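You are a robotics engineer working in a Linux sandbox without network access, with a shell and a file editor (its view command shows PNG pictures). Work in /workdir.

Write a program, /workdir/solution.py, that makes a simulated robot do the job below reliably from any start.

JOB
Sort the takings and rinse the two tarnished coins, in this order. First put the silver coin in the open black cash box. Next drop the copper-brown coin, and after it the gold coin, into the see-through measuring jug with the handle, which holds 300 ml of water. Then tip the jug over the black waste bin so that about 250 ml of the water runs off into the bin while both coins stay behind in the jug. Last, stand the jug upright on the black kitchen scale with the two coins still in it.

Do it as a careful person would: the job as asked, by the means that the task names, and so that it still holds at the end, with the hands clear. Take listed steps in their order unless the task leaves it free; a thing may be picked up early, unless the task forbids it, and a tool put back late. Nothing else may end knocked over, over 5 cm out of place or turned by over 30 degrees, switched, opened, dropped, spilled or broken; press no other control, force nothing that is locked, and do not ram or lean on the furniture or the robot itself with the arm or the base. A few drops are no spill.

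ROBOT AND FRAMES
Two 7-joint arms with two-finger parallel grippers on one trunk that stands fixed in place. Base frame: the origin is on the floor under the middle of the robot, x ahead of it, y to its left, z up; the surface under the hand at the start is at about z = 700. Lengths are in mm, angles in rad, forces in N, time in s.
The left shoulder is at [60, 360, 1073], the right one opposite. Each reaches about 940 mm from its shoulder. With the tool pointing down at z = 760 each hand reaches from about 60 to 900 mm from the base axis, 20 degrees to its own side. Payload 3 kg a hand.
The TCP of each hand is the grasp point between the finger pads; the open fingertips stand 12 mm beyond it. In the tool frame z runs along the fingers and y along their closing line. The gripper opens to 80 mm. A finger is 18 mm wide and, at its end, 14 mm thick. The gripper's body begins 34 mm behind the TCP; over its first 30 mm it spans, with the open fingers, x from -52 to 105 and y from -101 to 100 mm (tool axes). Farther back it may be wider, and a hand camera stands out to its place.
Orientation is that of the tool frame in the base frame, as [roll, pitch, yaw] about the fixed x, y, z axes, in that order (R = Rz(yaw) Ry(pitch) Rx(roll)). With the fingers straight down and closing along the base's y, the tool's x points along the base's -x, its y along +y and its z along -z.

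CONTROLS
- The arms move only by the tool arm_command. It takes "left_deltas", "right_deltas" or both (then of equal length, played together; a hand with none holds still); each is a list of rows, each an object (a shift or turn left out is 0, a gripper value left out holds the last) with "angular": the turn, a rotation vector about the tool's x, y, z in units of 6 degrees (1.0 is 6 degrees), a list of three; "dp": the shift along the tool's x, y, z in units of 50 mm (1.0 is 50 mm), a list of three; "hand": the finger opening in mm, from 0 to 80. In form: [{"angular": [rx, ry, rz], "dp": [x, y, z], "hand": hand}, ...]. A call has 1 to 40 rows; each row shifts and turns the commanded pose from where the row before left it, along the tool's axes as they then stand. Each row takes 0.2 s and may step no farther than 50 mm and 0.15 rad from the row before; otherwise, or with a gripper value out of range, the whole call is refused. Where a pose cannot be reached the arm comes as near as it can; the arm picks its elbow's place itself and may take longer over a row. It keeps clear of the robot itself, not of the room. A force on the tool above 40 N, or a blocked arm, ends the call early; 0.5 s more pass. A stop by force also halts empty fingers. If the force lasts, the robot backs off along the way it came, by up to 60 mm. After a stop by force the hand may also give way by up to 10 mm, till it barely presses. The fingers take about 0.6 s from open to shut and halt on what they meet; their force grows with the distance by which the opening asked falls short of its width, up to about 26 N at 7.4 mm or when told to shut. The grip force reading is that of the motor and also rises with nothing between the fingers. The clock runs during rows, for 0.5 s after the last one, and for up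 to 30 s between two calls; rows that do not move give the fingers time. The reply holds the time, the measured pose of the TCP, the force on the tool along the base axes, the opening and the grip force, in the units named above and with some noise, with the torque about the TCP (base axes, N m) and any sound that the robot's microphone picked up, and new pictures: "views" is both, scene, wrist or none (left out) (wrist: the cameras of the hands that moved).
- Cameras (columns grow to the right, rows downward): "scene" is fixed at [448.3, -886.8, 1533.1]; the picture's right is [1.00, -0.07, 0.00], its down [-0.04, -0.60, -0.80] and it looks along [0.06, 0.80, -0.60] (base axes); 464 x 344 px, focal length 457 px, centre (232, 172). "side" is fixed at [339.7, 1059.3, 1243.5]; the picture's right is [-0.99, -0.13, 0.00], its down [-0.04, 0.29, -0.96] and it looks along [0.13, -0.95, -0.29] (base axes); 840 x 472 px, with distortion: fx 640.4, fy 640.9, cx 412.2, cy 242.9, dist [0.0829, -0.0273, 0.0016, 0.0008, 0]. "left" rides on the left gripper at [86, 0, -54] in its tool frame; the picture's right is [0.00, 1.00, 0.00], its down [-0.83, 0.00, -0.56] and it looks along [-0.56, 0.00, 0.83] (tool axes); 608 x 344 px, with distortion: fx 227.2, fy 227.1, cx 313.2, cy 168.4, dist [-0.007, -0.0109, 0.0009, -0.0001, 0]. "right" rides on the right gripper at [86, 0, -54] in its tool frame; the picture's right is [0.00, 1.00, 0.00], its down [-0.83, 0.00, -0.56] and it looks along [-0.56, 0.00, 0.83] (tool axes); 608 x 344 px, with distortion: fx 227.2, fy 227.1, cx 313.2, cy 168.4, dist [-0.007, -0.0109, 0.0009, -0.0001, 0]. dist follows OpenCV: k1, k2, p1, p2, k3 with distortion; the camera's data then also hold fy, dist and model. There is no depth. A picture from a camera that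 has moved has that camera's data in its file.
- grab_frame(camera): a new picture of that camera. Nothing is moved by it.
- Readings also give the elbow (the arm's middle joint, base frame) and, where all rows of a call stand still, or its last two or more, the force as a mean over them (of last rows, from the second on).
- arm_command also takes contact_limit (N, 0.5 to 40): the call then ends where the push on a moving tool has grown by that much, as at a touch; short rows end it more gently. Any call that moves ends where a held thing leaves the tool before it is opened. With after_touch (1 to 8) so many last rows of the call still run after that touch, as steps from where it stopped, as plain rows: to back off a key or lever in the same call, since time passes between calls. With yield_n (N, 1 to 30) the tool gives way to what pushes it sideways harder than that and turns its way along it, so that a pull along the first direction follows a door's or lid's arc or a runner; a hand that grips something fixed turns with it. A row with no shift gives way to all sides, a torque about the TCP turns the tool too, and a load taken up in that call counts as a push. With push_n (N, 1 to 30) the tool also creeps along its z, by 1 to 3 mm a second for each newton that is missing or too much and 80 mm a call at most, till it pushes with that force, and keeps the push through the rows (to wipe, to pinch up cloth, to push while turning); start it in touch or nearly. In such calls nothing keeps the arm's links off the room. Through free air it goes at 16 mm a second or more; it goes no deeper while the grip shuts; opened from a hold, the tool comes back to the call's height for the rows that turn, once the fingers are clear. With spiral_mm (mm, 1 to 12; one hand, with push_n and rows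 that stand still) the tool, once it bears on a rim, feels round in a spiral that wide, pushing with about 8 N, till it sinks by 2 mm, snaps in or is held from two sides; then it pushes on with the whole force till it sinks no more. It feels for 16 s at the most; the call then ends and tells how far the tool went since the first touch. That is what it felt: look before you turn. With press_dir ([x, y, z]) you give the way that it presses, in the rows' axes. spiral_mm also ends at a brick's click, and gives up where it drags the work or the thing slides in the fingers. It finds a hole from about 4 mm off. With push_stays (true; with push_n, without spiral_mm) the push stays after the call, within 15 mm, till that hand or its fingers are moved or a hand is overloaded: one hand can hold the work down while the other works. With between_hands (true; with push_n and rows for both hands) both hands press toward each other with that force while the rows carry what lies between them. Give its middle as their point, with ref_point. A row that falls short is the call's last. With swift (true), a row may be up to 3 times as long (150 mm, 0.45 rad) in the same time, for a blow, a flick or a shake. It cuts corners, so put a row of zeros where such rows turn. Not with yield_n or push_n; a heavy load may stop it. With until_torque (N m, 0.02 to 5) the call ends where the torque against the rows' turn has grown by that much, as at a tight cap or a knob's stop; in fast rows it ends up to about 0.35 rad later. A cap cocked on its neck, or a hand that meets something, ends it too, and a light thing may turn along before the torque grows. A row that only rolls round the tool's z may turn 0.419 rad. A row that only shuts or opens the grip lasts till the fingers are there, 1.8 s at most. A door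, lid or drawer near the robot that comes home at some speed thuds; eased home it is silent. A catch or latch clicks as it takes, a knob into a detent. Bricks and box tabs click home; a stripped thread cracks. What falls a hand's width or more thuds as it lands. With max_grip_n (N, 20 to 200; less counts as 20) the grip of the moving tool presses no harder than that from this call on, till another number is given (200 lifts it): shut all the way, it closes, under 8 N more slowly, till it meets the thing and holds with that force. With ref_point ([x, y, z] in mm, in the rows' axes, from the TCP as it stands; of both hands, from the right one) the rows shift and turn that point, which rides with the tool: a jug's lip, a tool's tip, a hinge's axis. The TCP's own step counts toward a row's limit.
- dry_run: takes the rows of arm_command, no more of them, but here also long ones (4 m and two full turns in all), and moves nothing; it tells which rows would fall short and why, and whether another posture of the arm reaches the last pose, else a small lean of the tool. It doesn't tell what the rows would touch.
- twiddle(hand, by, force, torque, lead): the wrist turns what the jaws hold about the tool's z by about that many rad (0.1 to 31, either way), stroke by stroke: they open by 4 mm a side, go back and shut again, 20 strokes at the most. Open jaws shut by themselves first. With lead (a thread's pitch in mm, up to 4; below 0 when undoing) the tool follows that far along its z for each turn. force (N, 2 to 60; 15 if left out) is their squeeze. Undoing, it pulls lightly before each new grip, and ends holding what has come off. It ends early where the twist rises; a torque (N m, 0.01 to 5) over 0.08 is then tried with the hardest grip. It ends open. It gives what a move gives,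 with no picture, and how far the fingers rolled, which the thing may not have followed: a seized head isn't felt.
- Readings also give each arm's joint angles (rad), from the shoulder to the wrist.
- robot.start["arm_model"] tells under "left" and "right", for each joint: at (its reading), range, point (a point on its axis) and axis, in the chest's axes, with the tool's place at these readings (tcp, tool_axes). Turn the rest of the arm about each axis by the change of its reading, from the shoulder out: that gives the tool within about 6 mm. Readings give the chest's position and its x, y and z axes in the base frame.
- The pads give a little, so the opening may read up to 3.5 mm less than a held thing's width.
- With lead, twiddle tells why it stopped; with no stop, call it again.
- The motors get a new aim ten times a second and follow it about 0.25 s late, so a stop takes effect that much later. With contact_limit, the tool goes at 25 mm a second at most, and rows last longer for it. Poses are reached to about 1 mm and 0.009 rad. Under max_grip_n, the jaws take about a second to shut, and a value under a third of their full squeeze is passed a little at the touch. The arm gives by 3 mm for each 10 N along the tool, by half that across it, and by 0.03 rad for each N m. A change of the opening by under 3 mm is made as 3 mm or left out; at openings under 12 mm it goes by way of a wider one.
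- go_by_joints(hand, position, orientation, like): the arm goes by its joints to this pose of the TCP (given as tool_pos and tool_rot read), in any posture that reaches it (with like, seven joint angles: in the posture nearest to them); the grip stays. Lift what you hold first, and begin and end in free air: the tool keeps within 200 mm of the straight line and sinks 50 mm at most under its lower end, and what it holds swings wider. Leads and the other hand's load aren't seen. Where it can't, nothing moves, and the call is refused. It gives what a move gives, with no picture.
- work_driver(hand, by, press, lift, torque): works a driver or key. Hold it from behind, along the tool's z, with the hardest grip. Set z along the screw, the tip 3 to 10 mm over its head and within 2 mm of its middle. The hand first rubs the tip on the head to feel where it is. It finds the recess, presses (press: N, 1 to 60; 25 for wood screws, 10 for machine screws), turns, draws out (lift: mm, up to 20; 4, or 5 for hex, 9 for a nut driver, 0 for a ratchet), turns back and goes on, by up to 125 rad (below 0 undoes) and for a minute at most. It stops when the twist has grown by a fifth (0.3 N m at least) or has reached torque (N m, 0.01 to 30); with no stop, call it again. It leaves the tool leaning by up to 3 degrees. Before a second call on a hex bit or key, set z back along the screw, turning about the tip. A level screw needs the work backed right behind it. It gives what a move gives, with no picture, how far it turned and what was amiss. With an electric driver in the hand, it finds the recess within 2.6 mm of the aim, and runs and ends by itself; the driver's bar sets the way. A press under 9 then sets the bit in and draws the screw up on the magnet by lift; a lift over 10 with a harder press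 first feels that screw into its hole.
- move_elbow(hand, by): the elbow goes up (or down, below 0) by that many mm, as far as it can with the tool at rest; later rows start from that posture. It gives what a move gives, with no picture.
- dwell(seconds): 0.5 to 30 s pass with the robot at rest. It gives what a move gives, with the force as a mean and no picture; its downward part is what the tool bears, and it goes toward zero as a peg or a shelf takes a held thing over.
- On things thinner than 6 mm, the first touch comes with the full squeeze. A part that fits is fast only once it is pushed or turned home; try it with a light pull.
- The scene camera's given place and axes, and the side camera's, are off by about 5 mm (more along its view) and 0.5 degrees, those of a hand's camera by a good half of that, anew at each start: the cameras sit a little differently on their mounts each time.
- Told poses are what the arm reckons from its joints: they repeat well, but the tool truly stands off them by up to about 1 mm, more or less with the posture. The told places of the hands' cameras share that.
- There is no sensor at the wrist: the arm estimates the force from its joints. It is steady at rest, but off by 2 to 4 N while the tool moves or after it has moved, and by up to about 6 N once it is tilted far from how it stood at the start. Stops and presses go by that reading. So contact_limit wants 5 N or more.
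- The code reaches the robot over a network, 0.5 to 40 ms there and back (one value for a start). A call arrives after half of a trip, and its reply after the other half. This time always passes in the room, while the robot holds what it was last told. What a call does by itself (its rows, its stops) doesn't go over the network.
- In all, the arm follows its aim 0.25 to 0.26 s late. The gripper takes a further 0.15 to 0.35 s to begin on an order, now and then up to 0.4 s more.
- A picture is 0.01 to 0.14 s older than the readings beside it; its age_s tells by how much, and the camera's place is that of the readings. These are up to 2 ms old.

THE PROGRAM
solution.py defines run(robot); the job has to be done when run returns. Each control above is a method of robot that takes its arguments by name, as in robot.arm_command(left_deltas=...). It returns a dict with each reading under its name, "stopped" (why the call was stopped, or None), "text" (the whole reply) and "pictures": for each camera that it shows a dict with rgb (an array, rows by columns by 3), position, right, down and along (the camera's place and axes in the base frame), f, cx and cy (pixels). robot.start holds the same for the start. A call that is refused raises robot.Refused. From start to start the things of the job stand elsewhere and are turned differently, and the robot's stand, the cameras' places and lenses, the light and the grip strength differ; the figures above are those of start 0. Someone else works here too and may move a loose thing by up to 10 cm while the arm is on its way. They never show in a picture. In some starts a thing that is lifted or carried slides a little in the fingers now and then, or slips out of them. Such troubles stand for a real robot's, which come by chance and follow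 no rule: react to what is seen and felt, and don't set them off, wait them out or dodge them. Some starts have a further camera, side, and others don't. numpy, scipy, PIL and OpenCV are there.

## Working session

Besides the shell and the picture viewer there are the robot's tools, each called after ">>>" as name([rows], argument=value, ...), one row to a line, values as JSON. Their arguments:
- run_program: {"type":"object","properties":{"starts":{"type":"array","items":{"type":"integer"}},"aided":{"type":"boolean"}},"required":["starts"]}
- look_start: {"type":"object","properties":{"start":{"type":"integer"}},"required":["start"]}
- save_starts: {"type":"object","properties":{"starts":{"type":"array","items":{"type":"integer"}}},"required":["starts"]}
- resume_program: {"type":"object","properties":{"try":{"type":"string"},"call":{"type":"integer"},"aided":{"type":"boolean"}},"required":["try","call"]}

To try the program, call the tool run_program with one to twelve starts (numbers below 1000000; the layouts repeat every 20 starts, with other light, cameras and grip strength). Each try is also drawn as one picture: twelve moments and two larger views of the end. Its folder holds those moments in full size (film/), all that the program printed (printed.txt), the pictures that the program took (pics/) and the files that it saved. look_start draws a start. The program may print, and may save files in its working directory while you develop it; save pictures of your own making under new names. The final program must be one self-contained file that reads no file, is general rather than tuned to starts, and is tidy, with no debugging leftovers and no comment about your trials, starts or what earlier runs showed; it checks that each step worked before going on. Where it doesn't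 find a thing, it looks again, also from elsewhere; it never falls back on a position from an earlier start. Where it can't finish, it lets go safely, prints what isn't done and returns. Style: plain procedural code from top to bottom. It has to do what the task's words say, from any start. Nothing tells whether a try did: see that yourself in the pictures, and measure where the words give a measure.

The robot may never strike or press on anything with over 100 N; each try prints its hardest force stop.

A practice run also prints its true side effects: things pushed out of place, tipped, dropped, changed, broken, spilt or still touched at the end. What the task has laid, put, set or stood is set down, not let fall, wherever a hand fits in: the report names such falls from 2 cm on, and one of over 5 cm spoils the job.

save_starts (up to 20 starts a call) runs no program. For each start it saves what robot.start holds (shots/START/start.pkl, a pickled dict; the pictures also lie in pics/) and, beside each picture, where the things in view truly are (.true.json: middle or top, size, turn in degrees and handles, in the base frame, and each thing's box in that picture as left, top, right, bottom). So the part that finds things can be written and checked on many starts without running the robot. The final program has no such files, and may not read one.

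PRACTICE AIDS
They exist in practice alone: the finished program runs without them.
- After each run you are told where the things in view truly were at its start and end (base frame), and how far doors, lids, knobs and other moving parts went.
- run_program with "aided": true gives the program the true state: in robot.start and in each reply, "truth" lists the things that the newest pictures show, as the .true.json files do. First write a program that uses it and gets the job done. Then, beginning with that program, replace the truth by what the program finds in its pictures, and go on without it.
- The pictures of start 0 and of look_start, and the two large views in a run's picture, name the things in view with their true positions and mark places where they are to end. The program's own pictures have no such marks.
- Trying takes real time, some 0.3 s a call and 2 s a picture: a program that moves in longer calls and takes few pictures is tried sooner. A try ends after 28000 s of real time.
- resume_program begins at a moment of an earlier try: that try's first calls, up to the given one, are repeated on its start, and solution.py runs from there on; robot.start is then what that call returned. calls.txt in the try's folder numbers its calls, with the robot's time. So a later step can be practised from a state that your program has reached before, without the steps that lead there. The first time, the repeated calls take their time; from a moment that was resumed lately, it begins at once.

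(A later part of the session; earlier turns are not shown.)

```bash
cd /workdir/dev; ls; cat build.sh; wc -l p?_*.py; cat p1_head.py p2_motion.py
```

```text
build.sh
cam.py
e1.py
e2.py
e3.py
e4.py
e5.py
f1.py
f10.py
f11.py
f12.py
f13.py
f2.py
f3.py
f4.py
f5.py
f6.py
f7.py
f8.py
f9.py
fin.py
g1.py
g2.py
g3.py
g4.py
g5.py
g6.py
h1.py
h2.py
h3.py
h4.py
h5.py
hook_log.py
hook_sight.py
hook_stress.py
hook_truth.py
i1.py
i2.py
i3.py
j1.py
k1.py
k2.py
k3.py
k4.py
k5.py
k6.py
k7.py
kin.py
lk.py
lm.py
m1.py
m2.py
m3.py
m4.py
m5.py
m6.py
m7.py
m8.py
m9.py
mkres.sh
mont.py
p1_head.py
p2_motion.py
p3_sight.py
p4_plan.py
p5_job.py
sl.py
ss.py
sub.py
sumr.py
t1.py
t10.py
t11.py
t2.py
t3.py
t4.py
t5.py
t6.py
t7.py
t8.py
t9.py
tr.py
truth.py
x1.py
x_head.py
xlib.py
#!/bin/bash
cd /workdir/dev
case $1 in
 truth) cat p1_head.py p2_motion.py p4_plan.py p5_job.py hook_log.py hook_truth.py > ../solution.py;;
 log) cat p1_head.py p2_motion.py p3_sight.py p4_plan.py p5_job.py hook_log.py hook_sight.py > ../solution.py;;
 stress) cat p1_head.py p2_motion.py p3_sight.py p4_plan.py p5_job.py hook_log.py hook_sight.py hook_stress.py | sed "s/range(4 \* TRIES)/range(8 * TRIES)/; s/failures < TRIES/failures < 2 * TRIES/" > ../solution.py;;
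 final) cat p1_head.py p2_motion.py p3_sight.py p4_plan.py p5_job.py > ../solution.py;;
esac
python3 -m py_compile ../solution.py && wc -l ../solution.py
  163 p1_head.py
  285 p2_motion.py
  564 p3_sight.py
  206 p4_plan.py
  384 p5_job.py
 1602 total
"""Sort three coins, rinse two of them in the jug, pour the water off and stand the jug on the scale.

Lengths are in mm and angles in rad, in the robot's base frame unless said otherwise.
A thing's place is (x, y, yaw) on the bench. `w` is a dict with the robot, its latest
readings and all that is known of the room.
"""
from itertools import product

import cv2
import numpy as np
from scipy import ndimage
from scipy.optimize import linear_sum_assignment
from scipy.spatial import KDTree
from scipy.spatial.transform import Rotation, Slerp

UP = np.array([0.0, 0.0, 1.0])
HANDS = ("left", "right")
BENCH = 700.0
TRAVEL_HEIGHT = BENCH + 340
SEARCH_MIDDLE, SEARCH_HALF = (650.0, 0.0), 520.0
TRIES = 4

VESSEL = {"silver": "box", "copper": "jug", "gold": "jug"}
COIN_WIDTH = {"silver": 21.0, "copper": 26.0, "gold": 23.0}
# Colours as the logarithms of green over red and of blue over green.
COIN_TINT = {"silver": (-0.07, -0.09), "copper": (-0.45, -0.45), "gold": (-0.26, -0.7)}
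COIN_OPENING = 42.0

# The jug's own frame: origin under the middle of its base, x toward the handle, z up.
JUG_HEIGHT = 145.0
JUG_LIP = np.array([-72.0, 0.0, 144.0])
JUG_GRIP = np.array([78.0, 0.0, 114.0])
JUG_GRIP_WIDTH, JUG_OPENING = 48.0, 76.0
WATER_ML, POUR_ML = 300.0, 250.0
# The water that the jug can keep (ml) at a tilt toward its spout (degrees).
KEPT_ML, KEPT_TILT = (4, 26, 45, 71, 129, 188, 300), (84.8, 81.3, 78.4, 75.5, 70.2, 65.2, 56.0)

BIN_HEIGHT, BIN_RADIUS = 270.0, 120.0
BOX_HALF = np.array([125.0, 84.0, 26.5])
LID_ANGLE = np.radians(105)
BOX_FLOOR = 4.0
SCALE_HALF = np.array([81.0, 107.0, 9.0])
SCALE_HEIGHT, PAN_OFFSET = 18.0, 18.0


class Failed(Exception):
    """A step of the job cannot be finished."""


# ---------------------------------------------------------------- geometry

def unit(v):
    return v / np.linalg.norm(v)


def wrap(angle):
    return (angle + np.pi) % (2 * np.pi) - np.pi


def heading(yaw):
    return np.array([np.cos(yaw), np.sin(yaw), 0.0])


def bearing(v):
    return np.arctan2(v[..., 1], v[..., 0])


def turns(count):
    return np.arange(count) * 2 * np.pi / count


def about(axis, angle):
    return Rotation.from_euler(axis, angle).as_matrix()


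def at_height(place, z):
    return np.array([place[0], place[1], z])


def tool_down(yaw, lean=0.0):
    """Fingers down, the camera looking toward yaw; with lean they point that way too."""
    return about("z", yaw) @ about("y", -lean) @ np.diag([-1.0, 1.0, -1.0])


def tool_yaw(R):
    return np.arctan2(-R[..., 1, 0] - R[..., 0, 1], R[..., 1, 1] - R[..., 0, 0])


def open_lid():
    """The middle, axes and half sizes of the cash box's lid; the hinge is at +y."""
    axes = about("x", -LID_ANGLE)
    hinge = np.array([0.0, BOX_HALF[1], 2 * BOX_HALF[2]])
    half = np.array([BOX_HALF[0], BOX_HALF[1], 13.0])
    return hinge + axes @ [0, -half[1], half[2]], axes, half


def place_frame(place, z=BENCH):
    return at_height(place, z), about("z", place[2])


def rim_distance(aside, above):
    return np.hypot(np.maximum(aside, 0), np.maximum(above, 0)) + np.minimum(np.maximum(aside, above), 0)


def cone_distance(X, place, low_radius, top_radius, low, top):
    radius = np.interp(X[..., 2], [low, top], [low_radius, top_radius])
    return rim_distance(np.linalg.norm(X[..., :2] - place[:2], axis=-1) - radius, X[..., 2] - top)


def block_distance(X, middle, axes, half):
    outside = np.abs((X - middle) @ axes) - half
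    return np.linalg.norm(np.maximum(outside, 0), axis=-1) + np.minimum(outside.max(-1), 0)


def solid_distance(name, X):
    """How far points in a thing's own frame are outside it, or outside the cash box's lid or the walls of its tray."""
    if name == "jug":
        cones = (0, 50, 60, 0, 145), (-57, 0, 16, 100, 145), (72, 12, 12, 0, 137), (90, 13, 13, 0, 137)
        return np.min([cone_distance(X, (out, 0), *cone) for out, *cone in cones], 0)
    if name == "box":
        return np.minimum(block_distance(X, UP * BOX_HALF[2], np.eye(3), BOX_HALF), solid_distance("lid", X))
    if name == "lid":
        return block_distance(X, *open_lid())
    if name == "tray":
        aside = np.abs(block_distance(X[..., :2], 0, np.eye(2), BOX_HALF[:2] - 3)) - 3
        return rim_distance(aside, X[..., 2] - 2 * BOX_HALF[2])
    if name == "scale":
        return block_distance(X, (0, -PAN_OFFSET, SCALE_HALF[2]), np.eye(3), SCALE_HALF)
    if name == "bin":
        return cone_distance(X, (0, 0), 99, BIN_RADIUS + 3, 0, BIN_HEIGHT)
    return cone_distance(X, (0, 0), 14, 14, 0, 2)


def ground(w, place):
    """The height of what a thing at this place stands on."""
    for name, height in (("scale", SCALE_HEIGHT), ("box", BOX_FLOOR)):
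        if name in w["things"]:
            origin, axes = place_frame(w["things"][name])
            if solid_distance(name, (at_height(place, BENCH + 9) - origin) @ axes) < 0:
                return BENCH + height
    return BENCH


def thing_frame(w, name):
    place = w["things"][name]
    return place_frame(place, BENCH if name in ("bin", "box", "scale") else ground(w, place))


def lies_in_box(w, place):
    return ground(w, place) == BENCH + BOX_FLOOR


def things_distance(w, X, ignore):
    """How far points are from the nearest of the known things, or from where the bench is not bare."""
    distance = w["clutter"].query(X, distance_upper_bound=100)[0]
    for name in w["things"]:
        origin, axes = thing_frame(w, name)
        for part in ("tray", "lid") if name == "box" else (name,):
            if part not in ignore:
                distance = np.minimum(distance, solid_distance(part, (X - origin) @ axes))
    return distance


# ---------------------------------------------------------------- the arms

STRAIGHT_ELBOW = 0.47
FOLDED_WRIST = -0.25

# Balls (x, y, z, radius) in the tool frame that enclose the hand, its camera and the last links.
HAND_BALLS = np.array(
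    [(0, y, z, 31) for y in range(-78, 79, 26) for z in (-62, -85)]
    + [(-39, y, z, 17) for y in (-7, 7) for z in (-55, -72)]
    + [(94, 0, -66, 24), (55, 0, -85, 15), (0, -68, -130, 27)]
    + [(0, 0, -130, 47), (0, 0, -165, 47), (0, 0, -207, 58), (0, 0, -240, 50)], float)
# The same for the jug, in its own frame.
JUG_BALLS = np.array(
    [(0, 0, 50, 54), (0, 0, 90, 58), (-60, 0, 133, 15), (94, 0, 38, 13), (94, 0, 75, 13)]
    + [(r * np.cos(a), r * np.sin(a), z, 15) for r, z in ((38, 13), (46, 132))
       for a in turns(8)], float)


def read_arm(start, hand):
    """The arm's joint axes and limits in the base frame."""
    model = start["arm_model"][hand]
    axes, origin = np.array(start["chest axes"]).T, np.array(start["chest position"])
    limits = np.array(model["range"])
    arm = {"at": np.array(model["at"]), "low": limits[:, 0], "high": limits[:, 1],
           "point": np.array(model["point"]) @ axes.T + origin,
           "axis": np.array([unit(axes @ a) for a in model["axis"]]),
           "tcp": axes @ model["tcp"] + origin,
           "R": Rotation.from_matrix(axes @ np.array(model["tool_axes"]).T).as_matrix()}
    arm["shoulder"] = arm["point"][0]
    arm["roll_sign"] = -np.sign(arm["axis"][6] @ arm["R"][:, 2])
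    side = arm["side"] = np.sign(arm["shoulder"][1])
    arm["rest"] = np.array([520.0, side * 560, BENCH + 580]), tool_down(-side * 1.25, 0.35)
    arm["parked"] = inverse(arm, arm["rest"][0][None], arm["rest"][1][None])[0]
    return arm


def forward(arm, q):
    """Tool places, tool axes, joint places and joint axes for rows of joint angles."""
    R, shift = np.tile(np.eye(3), (len(q), 1, 1)), np.zeros((len(q), 3))
    points, axes = np.zeros((2, len(q), 7, 3))
    for j in range(7):
        points[:, j], axes[:, j] = R @ arm["point"][j] + shift, R @ arm["axis"][j]
        R = R @ Rotation.from_rotvec(np.outer(q[:, j] - arm["at"][j], arm["axis"][j])).as_matrix()
        shift = points[:, j] - R @ arm["point"][j]
    return R @ arm["tcp"] + shift, R @ arm["R"], points, axes


def inverse(arm, P, R, q=None):
    """Joint angles with the elbow up for rows of tool poses, and the ease of each (rad to spare)."""
    middle, half = (arm["low"] + arm["high"]) / 2, (arm["high"] - arm["low"]) / 2
    rounds = 24 if q is None else 9
    if q is None:
        out = bearing(P - arm["shoulder"])
        q = np.tile([0.0, 0.4, 0.0, 1.9, 0.0, 0.85, 0.0], (len(P), 1))
        q[:, 0] = out * arm["axis"][0, 2]
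        q[:, 6] = middle[6] + wrap(arm["roll_sign"] * (tool_yaw(R) - out) - middle[6])
    for i in range(rounds + 1):
        tcp, axes_now, points, axes = forward(arm, q)
        miss = np.c_[(P - tcp) / 300, Rotation.from_matrix(R @ axes_now.transpose(0, 2, 1)).as_rotvec()]
        if i == rounds:
            break
        Jt = np.concatenate([np.cross(axes, tcp[:, None] - points) / 300, axes], 2)
        J = Jt.transpose(0, 2, 1)
        drift = -0.4 * ((q - middle) / half) ** 7 - 0.2 * q * np.eye(7)[2]
        drift = drift[..., None] * (i < rounds - 3)
        step = (Jt @ np.linalg.solve(J @ Jt + 2e-3 * np.eye(6), miss[..., None] - J @ drift) + drift)[..., 0]
        q = np.clip(q + step / np.maximum(1, np.abs(step).max(1, keepdims=True) / 0.4), arm["low"], arm["high"])
    ease = np.minimum(q - arm["low"], arm["high"] - q).min(1)
    ease = np.minimum(ease, np.minimum(q[:, 3] - STRAIGHT_ELBOW, q[:, 5] - FOLDED_WRIST))
    short = 300 * np.linalg.norm(miss, axis=1)
    return q, np.where(short < 3, ease, -0.2 - short / 100)


def hand_balls(width, grip=None):
    """Balls for the fingers, the hand and a jug in it; the fingers' are small, as they may come close."""
    fingers = [(0, s * (width / 2 + out), z, -2) for s in (-1, 1) for out, z in ((7, 8), (14, -18))]
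    balls = np.vstack([HAND_BALLS, fingers])
    if grip is None:
        return balls
    return np.vstack([balls, np.c_[(JUG_BALLS[:, :3] - grip[0]) @ grip[1], JUG_BALLS[:, 3]]])


def arm_balls(arm, q, balls):
    """Middles (pose, ball, xyz) and radii of the balls round a whole arm."""
    tcp, R, points, axes = forward(arm, q)
    elbow, wrist, across = points[:, 3], points[:, 5], -arm["side"] * axes[:, 5]
    forearm = axes[:, 4] * np.sum(axes[:, 4] * (elbow - wrist), 1, keepdims=True)
    links = [elbow] + [wrist + t * forearm + bulge * across
                       for t, bulge in ((0, 0), (0, 65), (0.2, 60), (0.4, 40), (0.6, 0), (0.85, 0))]
    hand = tcp[:, None] + balls[:, :3] @ R.transpose(0, 2, 1)
    return np.concatenate([hand, np.stack(links, 1)], 1), np.r_[balls[:, 3], np.full(len(links), 63.0)]


def clearance(w, hand, q, balls, ignore=()):
    """How far the arm stays from the things, the bench, the robot's stand and the other, parked arm."""
    X, radii = arm_balls(w["arm"][hand], q, balls)
    room = [things_distance(w, X, ignore), block_distance(X, (0, 0, 370), np.eye(3), (180, 480, 370))]
    room += [cone_distance(X, arm["shoulder"], 75, 75, 0, arm["shoulder"][2]) for arm in w["arm"].values()]
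    other = w["arm"][other_hand(hand)]
    middles, sizes = arm_balls(other, other["parked"], HAND_BALLS[::3])
    room += [np.linalg.norm(X - middle, axis=-1) - size - 30 for middle, size in zip(middles[0], sizes)]
    gaps = np.min(room, 0) - radii
    body = len(HAND_BALLS)
    return np.minimum(gaps.min(1), (X[:, :body, 2] - radii[:body]).min(1) - BENCH + 10)


def rate_paths(w, hand, paths, balls, ignore=(), q=None):
    """Follow paths (lists of poses) in thought; the first joint angles, least ease and least clearance of each."""
    ease, gap, first = np.inf, np.inf, None
    for poses in zip(*paths):
        q, spare = inverse(w["arm"][hand], np.array([p for p, _ in poses]), np.array([R for _, R in poses]), q)
        ease, gap = np.minimum(ease, spare), np.minimum(gap, clearance(w, hand, q, balls, ignore))
        first = q if first is None else first
    return first, ease, gap


def merit(ease, gap, wanted_gap=25.0):
    """0 where reach and room are ample, -1 where either is used up."""
    ease, gap = np.minimum(ease / 0.45 - 1, 0), np.minimum(gap / wanted_gap - 1, 0)
    return np.minimum(ease, gap) + 0.1 * np.maximum(ease, gap)


# ---------------------------------------------------------------- moving

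def other_hand(hand):
    return HANDS[1 - HANDS.index(hand)]


def joints(w, hand):
    return np.array(w["now"][hand + "_joint angles"])


def opening(w, hand):
    return w["now"][hand + "_grip_width"]


def tool_pose(w, hand):
    return np.array(w["now"][hand + "_tool_pos"]), Rotation.from_euler("xyz", w["now"][hand + "_tool_rot"]).as_matrix()


def call(w, control, **arguments):
    reply = getattr(w["robot"], control)(**arguments)
    w["now"].update(reply)
    return reply


def make_rows(poses, step, turn):
    """Rows of arm_command through the poses, which start and end softly."""
    P, R = np.array([p for p, _ in poses]), Rotation.from_matrix(np.array([R for _, R in poses]))
    effort = np.maximum(np.linalg.norm(np.diff(P, axis=0), axis=1) / step, (R[:-1].inv() * R[1:]).magnitude() / turn)
    knots = np.r_[0, np.cumsum(effort + 1e-6)]
    count = int(np.ceil(knots[-1]))
    shares = np.r_[0, 0.5, np.ones(count - 1), 0.5] if count > 2 else np.r_[0, np.ones(count)]
    times = np.minimum(np.cumsum(shares) / count, 1) * knots[-1]
    P, R = np.stack([np.interp(times, knots, c) for c in P.T], 1), Slerp(knots, R)(times)
    shifts = R[:-1].inv().apply(np.diff(P, axis=0)) / 50
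    twists = (R[:-1].inv() * R[1:]).as_rotvec() / np.radians(6)
    return [{"dp": shift.tolist(), "angular": twist.tolist()} for shift, twist in zip(shifts, twists)]


def pose_error(w, hand, pose):
    p, R = tool_pose(w, hand)
    return max(np.linalg.norm(p - pose[0]), 100 * Rotation.from_matrix(R.T @ pose[1]).magnitude())


def move(w, hand, poses, step=45.0, turn=0.14, **options):
    """Lead the tool through the poses; False if the robot stopped it on the way."""
    rows = make_rows([tool_pose(w, hand)] + list(poses), step, turn)
    for i in range(0, len(rows), 40):
        if call(w, "arm_command", **{hand + "_deltas": rows[i:i + 40]}, **options)["stopped"]:
            return False
    return True


def reach(w, hand, poses, step=45.0, turn=0.14, within=2.0):
    """Move, and make up for what is left at the end; False if the tool did not get there."""
    if not move(w, hand, poses, step, turn):
        return False
    for _ in range(2):
        if within < pose_error(w, hand, poses[-1]) < 40 and not move(w, hand, poses[-1:], step, turn):
            return False
    return pose_error(w, hand, poses[-1]) < within + 3


def set_opening(w, hand, width):
    if abs(opening(w, hand) - width) > 1.5:
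        call(w, "arm_command", **{hand + "_deltas": [{"hand": width}]})


def touch_down(w, hand, pose):
    """Creep toward the pose; True if something was met before it, and met again, as the force reading is rough."""
    return not any(move(w, hand, [pose], step=1.1, contact_limit=5) for _ in range(2))


def backed_off(pose, distance):
    return pose[0] - distance * pose[1][:, 2], pose[1]


def raised(pose, height):
    return pose[0] + UP * height, pose[1]


def step_aside(w, hand, pose, balls):
    """This pose of the hand with the jug, or one a little aside if something overhangs the jug there."""
    shifts = [np.zeros(3), *(45 * heading(yaw) for yaw in turns(12))]
    stages = (0.5, 0), (1, 0), (1, 40), (1, 80), (1, 120)
    paths = [[(pose[0] + share * shift + UP * up, pose[1]) for share, up in stages] for shift in shifts]
    gaps = np.minimum(rate_paths(w, hand, paths, balls, ("jug",))[2], 25) - [10 * shift.any() for shift in shifts]
    return pose[0] + shifts[np.argmax(gaps)], pose[1]


def route(w, hand, goal, balls, ignore=(), lowest=0.0, risk=None):
    """A clear way to the goal: up, across (turning the way the wrist allows) and down."""
    arm, ends = w["arm"][hand], (tool_pose(w, hand), goal)
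    (p0, R0), (p1, R1) = (step_aside(w, hand, end, balls) if w["held"] and end[0][2] < lowest else end for end in ends)
    q0, q1 = joints(w, hand), inverse(arm, p1[None], R1[None])[0][0]
    swing = arm["roll_sign"] * (q1[6] - q0[6]) + wrap(bearing(p1 - arm["shoulder"]) - bearing(p0 - arm["shoulder"]))
    swing += wrap(tool_yaw(R1) - tool_yaw(R0) - swing)
    shares = np.linspace(0, 1, 15)
    leans = Slerp([0, 1], Rotation.from_matrix([R0, about("z", -swing) @ R1]))(shares).as_matrix()
    turned = [about("z", t * swing) @ lean for t, lean in zip(shares, leans)]
    aside = heading(bearing(p1 - p0) + np.pi / 2)
    from_ends = np.linalg.norm((p1 - p0)[:2]) * np.array([shares, 1 - shares])
    paths, costs = [], []
    heights = np.r_[BENCH + np.array([0, 130, 180, 240, 300, 350]), max(p0[2], p1[2]) + np.array([0, 30])]
    for height, slope, bow in product(heights, (np.inf, 1.4, 0.7), (0, -70, 70, -150, 150)):
        line = p0 + np.outer(shares, p1 - p0) + np.outer(bow * np.sin(np.pi * shares), aside)
        ramps = ((from_ends + 1) * slope + [[p0[2]], [p1[2]]]).min(0)
        line[:, 2] = np.maximum(np.maximum(line[:, 2], lowest), np.minimum(height, ramps))
        up, down = [(p0, R0), ((p0 + line[0]) / 2, R0)], [((p1 + line[-1]) / 2, R1), (p1, R1)]
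        paths.append([*up, *zip(line, turned), *down, goal])
        points = np.vstack([p0, line, p1])
        costs.append(np.linalg.norm(np.diff(points, axis=0), axis=1).sum() / 2500 + (risk(points) if risk else 0))
    _, ease, gap = rate_paths(w, hand, [path[1:] for path in paths], balls, ignore, np.tile(q0, (len(paths), 1)))
    clear = (gap > min(2, clearance(w, hand, q0[None], balls, ignore)[0] - 2)) & (ease > -0.2)
    return paths[np.argmax(merit(ease + 0.2, gap, 35.0) - costs + 9 * clear)] if clear.any() else None


def lift_elbow(w, hand):
    """Bring an elbow that has sunk outward, toward what may stand beside the robot, up again."""
    arm, (p, R) = w["arm"][hand], tool_pose(w, hand)
    sunk = forward(arm, inverse(arm, p[None], R[None])[0])[2][0, 3, 2] - w["now"][hand + "_elbow"][2]
    if sunk > 25:
        call(w, "move_elbow", hand=hand, by=float(sunk))


def travel(w, hand, goal):
    """Bring an empty hand to a pose in free air; by the joints if its way is barred or the shoulder turned over."""
    lift_elbow(w, hand)
    balls = hand_balls(opening(w, hand))
    path = route(w, hand, goal, balls, lowest=BENCH + 130)
    if path and reach(w, hand, path, within=4) and abs(joints(w, hand)[2]) < np.pi / 2:
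        return True
    p, R = tool_pose(w, hand)
    move(w, hand, [(at_height(p, max(p[2], TRAVEL_HEIGHT)), R)])
    above = at_height(goal[0], max(goal[0][2], TRAVEL_HEIGHT))
    try:
        call(w, "go_by_joints", hand=hand, position=above.tolist(),
             orientation=Rotation.from_matrix(goal[1]).as_euler("xyz").tolist(),
             like=inverse(w["arm"][hand], above[None], goal[1][None])[0][0].tolist())
    except w["robot"].Refused:
        return False
    return reach(w, hand, [goal], within=4)


def park(w, hand):
    """Out of the other arm's way, with the camera on the bench."""
    if pose_error(w, hand, w["arm"][hand]["rest"]) > 15:
        travel(w, hand, w["arm"][hand]["rest"])
        lift_elbow(w, hand)


def go_and_look(w, hand, target, slant, away_from):
    """Bring the hand over a point at a slant, from another side than the yaw `away_from`; the yaw taken."""
    options = [(yaw, height) for yaw in turns(12) for height in (230, 330)]
    poses = [(target + height * (UP - slant * heading(yaw)), tool_down(yaw)) for yaw, height in options]
    _, ease, gap = rate_paths(w, hand, [[pose] for pose in poses], hand_balls(opening(w, hand)))
    values = merit(ease, gap, 45.0) - [height / 1500 for _, height in options]
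    if away_from is not None:
        values -= [0.4 * max(0, np.cos(yaw - away_from)) for yaw, _ in options]
    best = np.argmax(values)
    travel(w, hand, poses[best])
    return options[best][0]
```

```bash
cd /workdir/dev; sed -n 1,420p p3_sight.py
```

```text
# ---------------------------------------------------------------- pictures

def ring(radius, z, x=0.0, y=0.0, count=36):
    return np.array([(x + radius * np.cos(a), y + radius * np.sin(a), z) for a in turns(count)])


def block(low, high):
    return np.array(list(product(*np.linspace(low, high, 5).T)))


def handle_part(*path):
    """A piece of the jug's handle through points (x, z)."""
    return np.vstack([ring(1, 0, count=12) @ about("y", lean).T * [5, 10.5, 5] + [x, 0, z]
                      for x, z in path for lean in (0, np.pi / 2)])


# The things as convex parts, each a cloud of points in the thing's own frame.
SHAPES = {
    "jug": [np.vstack([ring(50, 0), ring(59, 144)]),
            np.vstack([ring(55, 110), ring(61, 143), ring(22, 143, -51.5)]),
            handle_part((60, 133), (82, 133)), handle_part((82, 133), (91, 129), (94.5, 119)),
            handle_part((94.5, 119), (94.5, 37))],
    "bin": [np.vstack([ring(95, 0), ring(117, 262), ring(120, 268)])],
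    "box": [np.vstack([block((-120, -79, 0), (120, 79, 6)), block((-123, -82, 8), (123, 82, 53))]),
            open_lid()[0] + block((-123, -83, -12), (123, 88, 12)) @ open_lid()[1].T],
    "scale": [np.vstack([ring(14, z, x, y - PAN_OFFSET, 12) for x in (-67, 67) for y in (-93, 93) for z in (4, 17)])],
}
# Their outlines: the measure that falls there, and the parts that make the silhouette.
FEATURES = {name: [("darkness", parts)] for name, parts in SHAPES.items()}
FEATURES["jug"] = [("blueness", SHAPES["jug"]), ("lightness", [SHAPES["jug"][1][36:]])]


def pad_parts(width):
    return [block((-9, side * (width / 2 + 0.5), -5), (9, side * (width / 2 + 9), 10)) for side in (-1, 1)]


def finger_parts(width):
    return [np.vstack([block((-10, side * (width / 2 + inner), z), (10, side * (width / 2 + outer), z))
                       for z, inner, outer in levels])
            for side in (-1, 1) for levels in (((12, 0, 14), (-4, 0, 15)), ((-2, 6, 16), (-40, 6, 32)))]


def project(view, X):
    """Pixels and depths of points."""
    seen = (X - view["position"]) @ view["axes"]
    return seen[..., :2] / np.maximum(seen[..., 2:], 1.0) * view["focal"] + view["centre"], seen[..., 2]


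def doubt(view, depth):
    """By how many pixels the camera's told place and axes may mislead."""
    angle, shift = (0.006, 1.0) if view["camera"] in HANDS else (0.01, 6.0)
    return view["focal"][0] * (angle + shift / depth)


def ramp(values, zero, one):
    return np.clip((values - zero) / (one - zero), 0, 1)


def sample(image, pixels):
    if not pixels.size:
        return np.zeros(pixels.shape[:-1], image.dtype)
    return cv2.remap(image, np.float32(pixels), None, cv2.INTER_LINEAR)


def rims(view, parts, frame):
    """For each part, the points that span its silhouette."""
    for part in parts:
        X = frame[0] + part @ frame[1].T
        X = X[project(view, X)[1] > 15]
        if len(X) > 3:
            yield X[cv2.convexHull(np.float32(project(view, X)[0]), returnPoints=False)[:, 0]]


def silhouette(view, parts, frame, margin=0):
    mask = np.zeros(view["rgb"].shape[:2], np.uint8)
    for X in rims(view, parts, frame):
        corners = np.int32(np.round(project(view, X)[0]))
        cv2.fillPoly(mask, [corners], 1)
        if margin:
            cv2.polylines(mask, [corners], True, 1, 2 * margin)
    return mask


def make_view(w, camera, picture):
    """An undistorted picture with its camera, its colour measures, and a mask of what the robot leaves free."""
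    view = {"camera": camera, "position": np.array(picture["position"], float),
            "axes": np.array([picture["right"], picture["down"], picture["along"]], float).T,
            "focal": np.array([picture["f"], picture.get("fy", picture["f"])]),
            "centre": np.array([picture["cx"], picture["cy"]]) - 0.5}
    lens = np.vstack([np.c_[np.diag(view["focal"]), view["centre"]], UP])
    rgba = cv2.cvtColor(np.ascontiguousarray(picture["rgb"]), cv2.COLOR_RGB2RGBA)
    rgba = cv2.undistort(rgba, lens, np.array(picture.get("dist", np.zeros(5)), float))
    view["rgb"] = np.float32(rgba[..., :3])
    view["free"] = cv2.erode(np.uint8(rgba[..., 3] == 255), np.ones((5, 5)), borderValue=0)

    red, green, blue = np.log(cv2.GaussianBlur(view["rgb"], None, 0.7) + 12).transpose(2, 0, 1)
    view["blueness"], view["lightness"], view["darkness"] = blue - red, 1.5 * blue, 0.6 * blue - 1.6 * red
    view["wood"] = np.float32((red - blue > 0.75) & (red - green > 0.3) & (green - blue > 0.2))
    dimness = np.median(np.append(red[view["wood"] > 0], 5.0)) - red
    view["black"] = np.float32(ramp(blue - red, -0.85, -0.55) * ramp(dimness, -0.3, 0.7))
    view["clear"] = np.float32(ramp(blue - red, -0.6, -0.05) * ramp(dimness, 0.95, 0.6) * ramp(dimness, -0.7, -0.1))

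    if camera in HANDS:
        view["position"] += hand_camera_error(w, view)
        view["free"] &= 1 - silhouette(view, finger_parts(opening(w, camera)), tool_pose(w, camera), 6)
    else:
        shift, turn = w["scene_error"]
        view["position"], view["axes"] = view["position"] + shift, turn @ view["axes"]
    for hand in set(HANDS) - {camera}:
        arm, q = w["arm"][hand], joints(w, hand)[None]
        middles, radii = arm_balls(arm, q, hand_balls(60))
        _, _, points, axes = forward(arm, q)
        upper_arm = np.linspace(points[0, 1], points[0, 3], 7)[:, None] + np.outer((-35, 35), axes[0, 3])
        middles, radii = np.vstack([middles[0], *upper_arm]), np.r_[radii, np.full(14, 72.0)]
        for pixel, depth, radius in zip(*project(view, middles), np.maximum(radii, 20)):
            if depth > radius:
                cv2.circle(view["free"], np.int32(pixel), int(view["focal"][0] * radius / depth), 0, -1)
    return view


def hand_camera_error(w, view):
    """How far a hand's camera is off its told place, by where it has seen the empty finger pads so far."""
    hand = view["camera"]
    tcp, axes = tool_pose(w, hand)
    if not w["held"] and not w["coin"] and opening(w, hand) > 20:
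        pads = [("darkness", pad_parts(opening(w, hand)))]
        (origin, _), share, _ = fit_shape([view], pads, (tcp, axes), [4, 4, 4, 0, 0, 0], (6, 4, 3, 2, 1, 0, 0))
        if share > 0.55:
            w["pad_errors"][hand].append((tcp - origin) @ axes)
    return axes @ np.median(w["pad_errors"][hand] or [np.zeros(3)], 0)


def outline(view, parts, frame, spacing):
    """Evenly spaced points of a shape's silhouette, with their pixels and outward normals."""
    points, normals = [np.zeros((0, 3))], [np.zeros((0, 2))]
    for X in rims(view, parts, frame):
        X = np.vstack([X, X[0]])
        pixels, depths = project(view, X)
        sides = np.diff(pixels, axis=0)
        lengths = np.linalg.norm(sides, axis=1) + 1e-9
        knots = np.r_[0, np.cumsum(lengths)]
        at = np.arange(spacing / 2, knots[-1], spacing)
        weighted = np.stack([np.interp(at, knots, c / depths) for c in (*X.T, 1)], 1)
        points.append(weighted[:, :3] / weighted[:, 3:])
        normals.append((sides[:, ::-1] * [1, -1] / lengths[:, None])[np.searchsorted(knots, at) - 1])
    points, normals = np.vstack(points), np.vstack(normals)
    pixels = project(view, points)[0]
    keep = sample(view["free"] & (1 - silhouette(view, parts, frame)), (pixels + 2 * normals)[None])[0] > 0
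    return points[keep], pixels[keep], normals[keep]


def find_edges(view, measure, parts, frame, leeway):
    """Near the silhouette, the edges where the measure falls outward: their strengths, offsets, doubts (px)
    and points, and how each offset changes with a shift of its point."""
    points, pixels, normals = outline(view, parts, frame, 4.0)
    depths = project(view, points)[1]
    doubts = doubt(view, depths)
    steps = np.outer(2 * doubts + view["focal"][0] * leeway / depths, np.linspace(-1, 1, 41))
    gaps = np.maximum(steps[:, 21:22], 1.2)
    inner, outer = (sample(view[measure], pixels[:, None] + (steps + side * gaps)[..., None] * normals[:, None])
                    for side in (-1, 1))
    fall = np.maximum(inner - outer, 0)
    peaks = fall * (fall >= ndimage.maximum_filter1d(fall, 5))
    strengths = peaks ** 2 / (peaks ** 2 + 0.15 ** 2) * np.exp(-2 * np.linspace(-1, 1, 41) ** 2)
    strengths *= sample(view["free"], pixels[:, None] + (steps + gaps)[..., None] * normals[:, None])
    best = np.arange(len(points)), strengths.argmax(1)
    slopes = np.c_[normals * view["focal"], -np.sum(normals * (pixels - view["centre"]), 1)] / depths[:, None]
    return strengths[best], steps[best], doubts, points, slopes @ view["axes"].T


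def fit_shape(views, features, frame, spreads, leeways, pivot=(0, 0, 0)):
    """Shift and turn a shape, by about `spreads` along and round its own axes, onto the edges in the views.

    Gives its frame, the share of its outline that lies on an edge, and that outline's length (px).
    """
    total, share, length = np.zeros(6), 0.0, 0
    for leeway in leeways:
        found = [find_edges(view, measure, parts, frame, leeway) for view in views for measure, parts in features]
        strengths, offsets, doubts, points, slopes = map(np.concatenate, zip(*found))
        middle = frame[0] + frame[1] @ pivot
        J = np.c_[slopes @ frame[1], np.cross(points - middle, slopes) @ frame[1]] * spreads
        weighted = J.T * strengths / (10 * doubts ** 2)
        step = np.linalg.solve(weighted @ J + np.eye(6), weighted @ offsets - total)
        total += step
        axes = frame[1] @ Rotation.from_rotvec((step * spreads)[3:]).as_matrix()
        frame = middle + frame[1] @ (step * spreads)[:3] - axes @ pivot, axes
        share, length = strengths.sum() / (len(points) + 10), 4 * len(points)
    return frame, share, length


def level_grid(middle, half, step, z):
    xs, ys = (c + np.arange(-round(half / step), round(half / step) + 1) * step for c in middle[:2])
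    return np.stack([*np.meshgrid(xs, ys, indexing="ij"), np.full((len(xs), len(ys)), z)], -1)


def find_discs(view, middle, half, z):
    """Round marks of a coin's size on a level: their places, widths, roundness, colours and ground colours."""
    blur = np.linalg.norm(view["position"] - at_height(middle, z)) / view["focal"][0]
    step = np.clip(0.7 * blur, 0.5, 1.5)
    grid = level_grid(middle, half, step, z)
    pixels = project(view, grid)[0]
    image = cv2.GaussianBlur(np.log(sample(view["rgb"], pixels) + 12), None, 1.0)
    along_x, along_y = np.gradient(image, axis=(0, 1))
    slope = along_x + 1j * along_y
    grain = np.sum(slope ** 2, 2) / (np.sum(np.abs(slope) ** 2, 2) + 0.03 ** 2)
    radial = level_grid((0, 0), 22, step, 0) @ [1, 1j, 0]
    widths, roundness = np.arange(18.0, 30.0), []
    for width in widths:
        band = np.exp(-((np.abs(radial) - width / 2) / step) ** 2)
        kernel = band * np.exp(2j * np.angle(radial)) / band.sum()
        roundness.append(sum(cv2.filter2D(np.float32(part(grain)), -1, part(kernel)) for part in (np.real, np.imag)))
    roundness = np.array(roundness)
    best = roundness.max(0) * sample(view["free"], pixels)
    discs = []
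    for i, j in np.argwhere((best > 0.55) & (best == ndimage.maximum_filter(best, int(16 / step)))):
        around = sample(image, np.array([ring(radius / step, 0, j, i)[:, :2] for radius in (3, 5, 7, 18, 21)]))
        depth = np.linalg.norm(view["position"] - grid[i, j])
        weights = np.maximum(roundness[:, i, j] - 0.8 * best[i, j], 0)
        discs.append({"place": at_height(grid[i, j], 0),
                      "width": weights @ widths / weights.sum(), "roundness": best[i, j],
                      "colour": np.median(around[:3], (0, 1)), "warmth": np.percentile(around[3:] @ [1, 0, -1], 65),
                      "blur": depth / view["focal"][0], "doubt": doubt(view, depth) * depth / view["focal"][0]})
    return discs


# ---------------------------------------------------------------- finding things

# For each thing: its colour and the heights at which it is sought.
LOOKS = {"bin": ("black", (15, 130, 250)), "jug": ("clear", (10, 70, 130)),
         "scale": ("black", (9,)), "box": ("black", (8, 45, 120, 190))}


def uncovered(w, view, name):
    """The view without what the jug in the hand and the known things in front hide of a thing."""
    def distance(other):
        return np.linalg.norm(thing_frame(w, other)[0] + UP * SHAPES[other][0][:, 2].mean() - view["position"])

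    free = view["free"].copy()
    for other in SHAPES.keys() & w["things"].keys() - {name}:
        if other == "jug" and w["held"]:
            free &= 1 - silhouette(view, SHAPES["jug"], jug_frame(w), 6)
        elif name not in w["things"] or distance(other) < distance(name):
            free &= 1 - silhouette(view, SHAPES[other], thing_frame(w, other), 3)
    return dict(view, free=free)


def likely_places(views, name, middle, half):
    """Where the views agree best on a body of the thing's colour and cross sections."""
    colour, levels = LOOKS[name]
    step, margin = (4, 34) if name == "jug" else (8, 28)
    yaws, scores = turns(1 if name == "bin" else 24), 0
    for z in levels:
        grid = level_grid(middle, half + step * margin, step, BENCH + z)
        total, count = 0.2 * np.log(0.3), 0.2
        for view in views:
            pixels = project(view, grid)[0]
            seen = sample(view["free"], pixels)
            total, count = total + seen * np.log(sample(view[colour], pixels) + 0.05), count + seen
        filled = np.float32(np.exp(total / count))
        outside = solid_distance(name, level_grid((0, 0), step * margin, step, z) @ about("z", yaws[:, None])[:, None])
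        bands = -outside * np.exp(-(outside / (4 * step)) ** 2)
        scores += np.array([cv2.filter2D(filled, -1, np.maximum(band, 0) / band[band > 0].sum()
                                         - np.minimum(band, 0) / band[band < 0].sum()) for band in bands])
    grid, scores = grid[margin:-margin, margin:-margin], scores[:, margin:-margin, margin:-margin]
    window = 24 if name == "jug" else 7, 11, 11
    peaks = scores == ndimage.maximum_filter(scores, window, mode=("wrap", "nearest", "nearest"))
    ranked = np.argwhere(peaks)[np.argsort(-scores[peaks])]
    return [at_height(grid[i, j], yaws[k]) for k, i, j in ranked[:8 if name == "box" else 3]]


def fit_place(w, views, name, place):
    """The place near this one that suits the views best: (evidence for it, share of its outline found, place)."""
    frame = place_frame(place, ground(w, place) if name == "jug" else BENCH)
    spreads = [30, 30, 0, 0, 0, 0 if name == "bin" else 0.3]
    (origin, axes), share, length = fit_shape(views, FEATURES[name], frame, spreads, (30, 20, 12, 5, 0, 0))
    return (share - 0.3) * length, share, at_height(origin, bearing(axes[:, 0]))


def moved_by(old, new):
    return np.linalg.norm(new[:2] - old[:2]) + 40 * abs(wrap(new[2] - old[2]))


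def display_light(views, place):
    """How bright the views show the spot where a scale at this place has its display."""
    origin, axes = place_frame(place, BENCH + SCALE_HEIGHT)
    spot = origin + block((-25, -110, 0), (25, -96, 0))[None] @ axes.T
    lights = [sample(view["rgb"][..., 1], project(view, spot)[0])[sample(view["free"], project(view, spot)[0]) > 0]
              for view in views]
    return np.median(np.concatenate([*lights, [0]]))


def turned_jug(w, views, place):
    """This place with the yaw at which the views show the jug's spout and handle best."""
    def support(yaw):
        frame = place_frame(at_height(place, yaw), ground(w, place))
        return sum(find_edges(view, "blueness", SHAPES["jug"], frame, 5)[0].sum() for view in views)

    return at_height(place, max(turns(30), key=support))


def find_thing(w, views, name, middle, half):
    """The place of the jug, box, bin or scale within `half` of a point; None if it is not seen there."""
    views = [uncovered(w, view, name) for view in views]
    guesses, known = likely_places(views, name, middle, half), w["things"].get(name)
    if known is not None:
        guesses += [known, at_height(guesses[0], known[2])]
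    fits = [fit_place(w, views, name, place) for place in guesses]
    if name == "jug":
        fits.append(fit_place(w, views, name, turned_jug(w, views, max(fits, key=lambda fit: fit[0])[2])))
    if known is not None:
        fits = [(evidence * (0.8 + 0.2 * np.cos(place[2] - known[2])) / (1 + moved_by(known, place) / 800),
                 share, place) for evidence, share, place in fits]
    _, share, place = max(fits, key=lambda fit: fit[0])
    if share < 0.45:
        return None
    if name == "scale":
        ways = place, place + [0, 0, np.pi] - 2 * PAN_OFFSET * heading(place[2] + np.pi / 2)
        if known is not None:
            return max(ways, key=lambda way: np.cos(way[2] - known[2]))
        return max(ways, key=lambda way: display_light(views, way))
    return place


def map_bench(w, views):
    """Note the outline of the bench's wooden top, as far as it has been seen, and the places that are not bare wood."""
    grid = level_grid(SEARCH_MIDDLE, SEARCH_HALF + 200, 8, BENCH)
    views = [uncovered(w, view, "bench") for view in views]
    wood, seen = (sum(sample(view["free"] * view[key], project(view, grid)[0]) for view in views)
                  for key in ("wood", "free"))
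    top = grid[ndimage.binary_opening(wood > 0.7 * seen + 0.5, iterations=2), :2]
    w["bench"] = cv2.convexHull(np.float32(np.vstack([w["bench"], top])))[:, 0]
    covered = grid[ndimage.binary_opening(wood < 0.4 * seen - 0.5, iterations=2)]
    w["clutter"] = KDTree(covered[[inside_bench(w, point) > 40 for point in covered]])


def inside_bench(w, point):
    return cv2.pointPolygonTest(w["bench"], (float(point[0]), float(point[1])), True)


def coin_likeness(disc, name):
    """How well a round mark suits a coin by its size and colour; glare pales the colour or wipes it out."""
    tints = np.outer(np.linspace(0.55, 1.1, 6), COIN_TINT[name])
    tint = np.exp(-np.sum((np.diff(disc["colour"]) - tints) ** 2, 1).min() / 0.035)
    size = np.exp(-((disc["width"] - COIN_WIDTH[name] - 0.7 * disc["blur"]) / 3.5) ** 2)
    return ramp(disc["roundness"], 0.55, 0.85) * size * (0.5 if disc["colour"][0] > 5.5 else tint)


def find_coins(w, views, middle, half, boxed=False):
    """The places of the coins still to be moved that lie within `half` of a point: on the bench, or in the cash box."""
    names, views = w["coins"], [uncovered(w, view, "box" if boxed else "bench") for view in views]
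    found = [find_discs(view, middle, half, BENCH + BOX_FLOOR * boxed + 2) for view in views]
    places, votes = [], []
    for place in (disc["place"] for disc in sorted(sum(found, []), key=lambda disc: disc["doubt"])):
        counted = any(moved_by(place, other) < 20 for other in places)
        if counted or inside_bench(w, place) < -12 or lies_in_box(w, place) != boxed:
            continue
        vote = np.zeros(len(names))
        for view, discs in zip(views, found):
            near = [disc for disc in discs if moved_by(place, disc["place"]) < 5 + 1.5 * disc["doubt"]]
            pixel, depth = project(view, at_height(place, BENCH)[None, None])
            weight = np.clip(2.5 * view["focal"][0] / max(depth[0, 0], 1), 0.5, 2.0)
            if near:
                on_wood = max(0.4 if half < SEARCH_HALF else 0.15, ramp(near[0]["warmth"], 0.45, 0.75))
                vote += weight * (1 if boxed else on_wood) * np.array([coin_likeness(near[0], name) for name in names])
            else:
                vote -= 0.25 * weight * sample(view["free"], pixel)[0, 0]
        places.append(place)
        votes.append(vote / [1 + (moved_by(w["things"].get(name, place), place) / 350) ** 2 for name in names])
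    votes = np.reshape(votes, (len(places), len(names)))
    return {names[n]: places[p] for p, n in zip(*linear_sum_assignment(-np.maximum(votes, 0))) if votes[p, n] > 0.45}


def find_silver_in_box(w, views):
    coins = find_coins(w, views, w["things"]["box"], 150, boxed=True)
    return {name: place for name, place in coins.items() if name == "silver"}


def find_marks(view, z):
    """Small lone marks on the wood, each as its points on a level."""
    grid = level_grid(SEARCH_MIDDLE, SEARCH_HALF, 1.5, z)
    pixels = project(view, grid)[0]
    image = sample(np.uint8(view["rgb"]), pixels)
    around = cv2.medianBlur(image, 41) + 12.0
    plain = np.linalg.norm(np.log((image + 12.0) / around), axis=2) < 0.38
    plain &= (around[..., 0] > 2.1 * around[..., 2]) & (sample(view["free"], pixels) > 0)
    labels = ndimage.label(~ndimage.binary_opening(plain))[0]
    marks = [grid[area][labels[area] == i + 1] for i, area in enumerate(ndimage.find_objects(labels))]
    return [mark for mark in marks if 15 < len(mark) < 400]


def find_standing_coin(w, views, name):
    """The place of a coin that stands on its edge, with the yaw of its face; None if the views show none."""
    radius, yaws = COIN_WIDTH[name] / 2, turns(36)[:18]
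    edgeways = np.array([heading(yaw + np.pi / 2)[:2] for yaw in yaws])
    middles, fits = [np.zeros(3)], [0 * yaws]
    for view in views:
        for mark in find_marks(uncovered(w, view, "bench"), BENCH + radius):
            ray = mark.mean(0) - view["position"]
            upright, blur = ray[:2] / ray[2], np.linalg.norm(ray) / view["focal"][0]
            expected = (edgeways[:, None] * edgeways[..., None] + np.outer(upright, upright)) / 4
            spread = (np.cov(mark[:, :2].T) - blur ** 2 * np.eye(2)) / radius ** 2
            middles.append(mark.mean(0))
            fits.append(np.exp(-np.sum((spread - expected) ** 2, (1, 2)) / 0.15 ** 2))
    middles = np.array(middles)
    near = np.linalg.norm(middles[:, None] - middles, axis=2) < 8
    free = (things_distance(w, middles - radius * UP, (name,)) > 0) & [inside_bench(w, p) > 0 for p in middles]
    likely = free / (1 + (np.linalg.norm((middles - w["things"][name])[:, :2], axis=1) / 350) ** 2)
    votes = near @ fits * likely[:, None]
    i, j = np.unravel_index(votes.argmax(), votes.shape)
    return at_height(np.median(middles[near[i]], 0), yaws[j]) if votes[i, j] > 1.5 else None


def true_up_scene_camera(w, view):
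    """Correct the scene camera's place and axes by the black things, as the hands' cameras found them."""
    frames = {name: thing_frame(w, name) for name in ("bin", "box", "scale")}
    parts = [origin - view["position"] + part @ axes.T
             for name, (origin, axes) in frames.items() for part in SHAPES[name]]
    (origin, axes), share, _ = fit_shape([view], [("darkness", parts)], (view["position"], np.eye(3)),
                                         [8, 8, 8, 0.01, 0.01, 0.01], (15, 8, 4, 0, 0))
    if share > 0.4:
```

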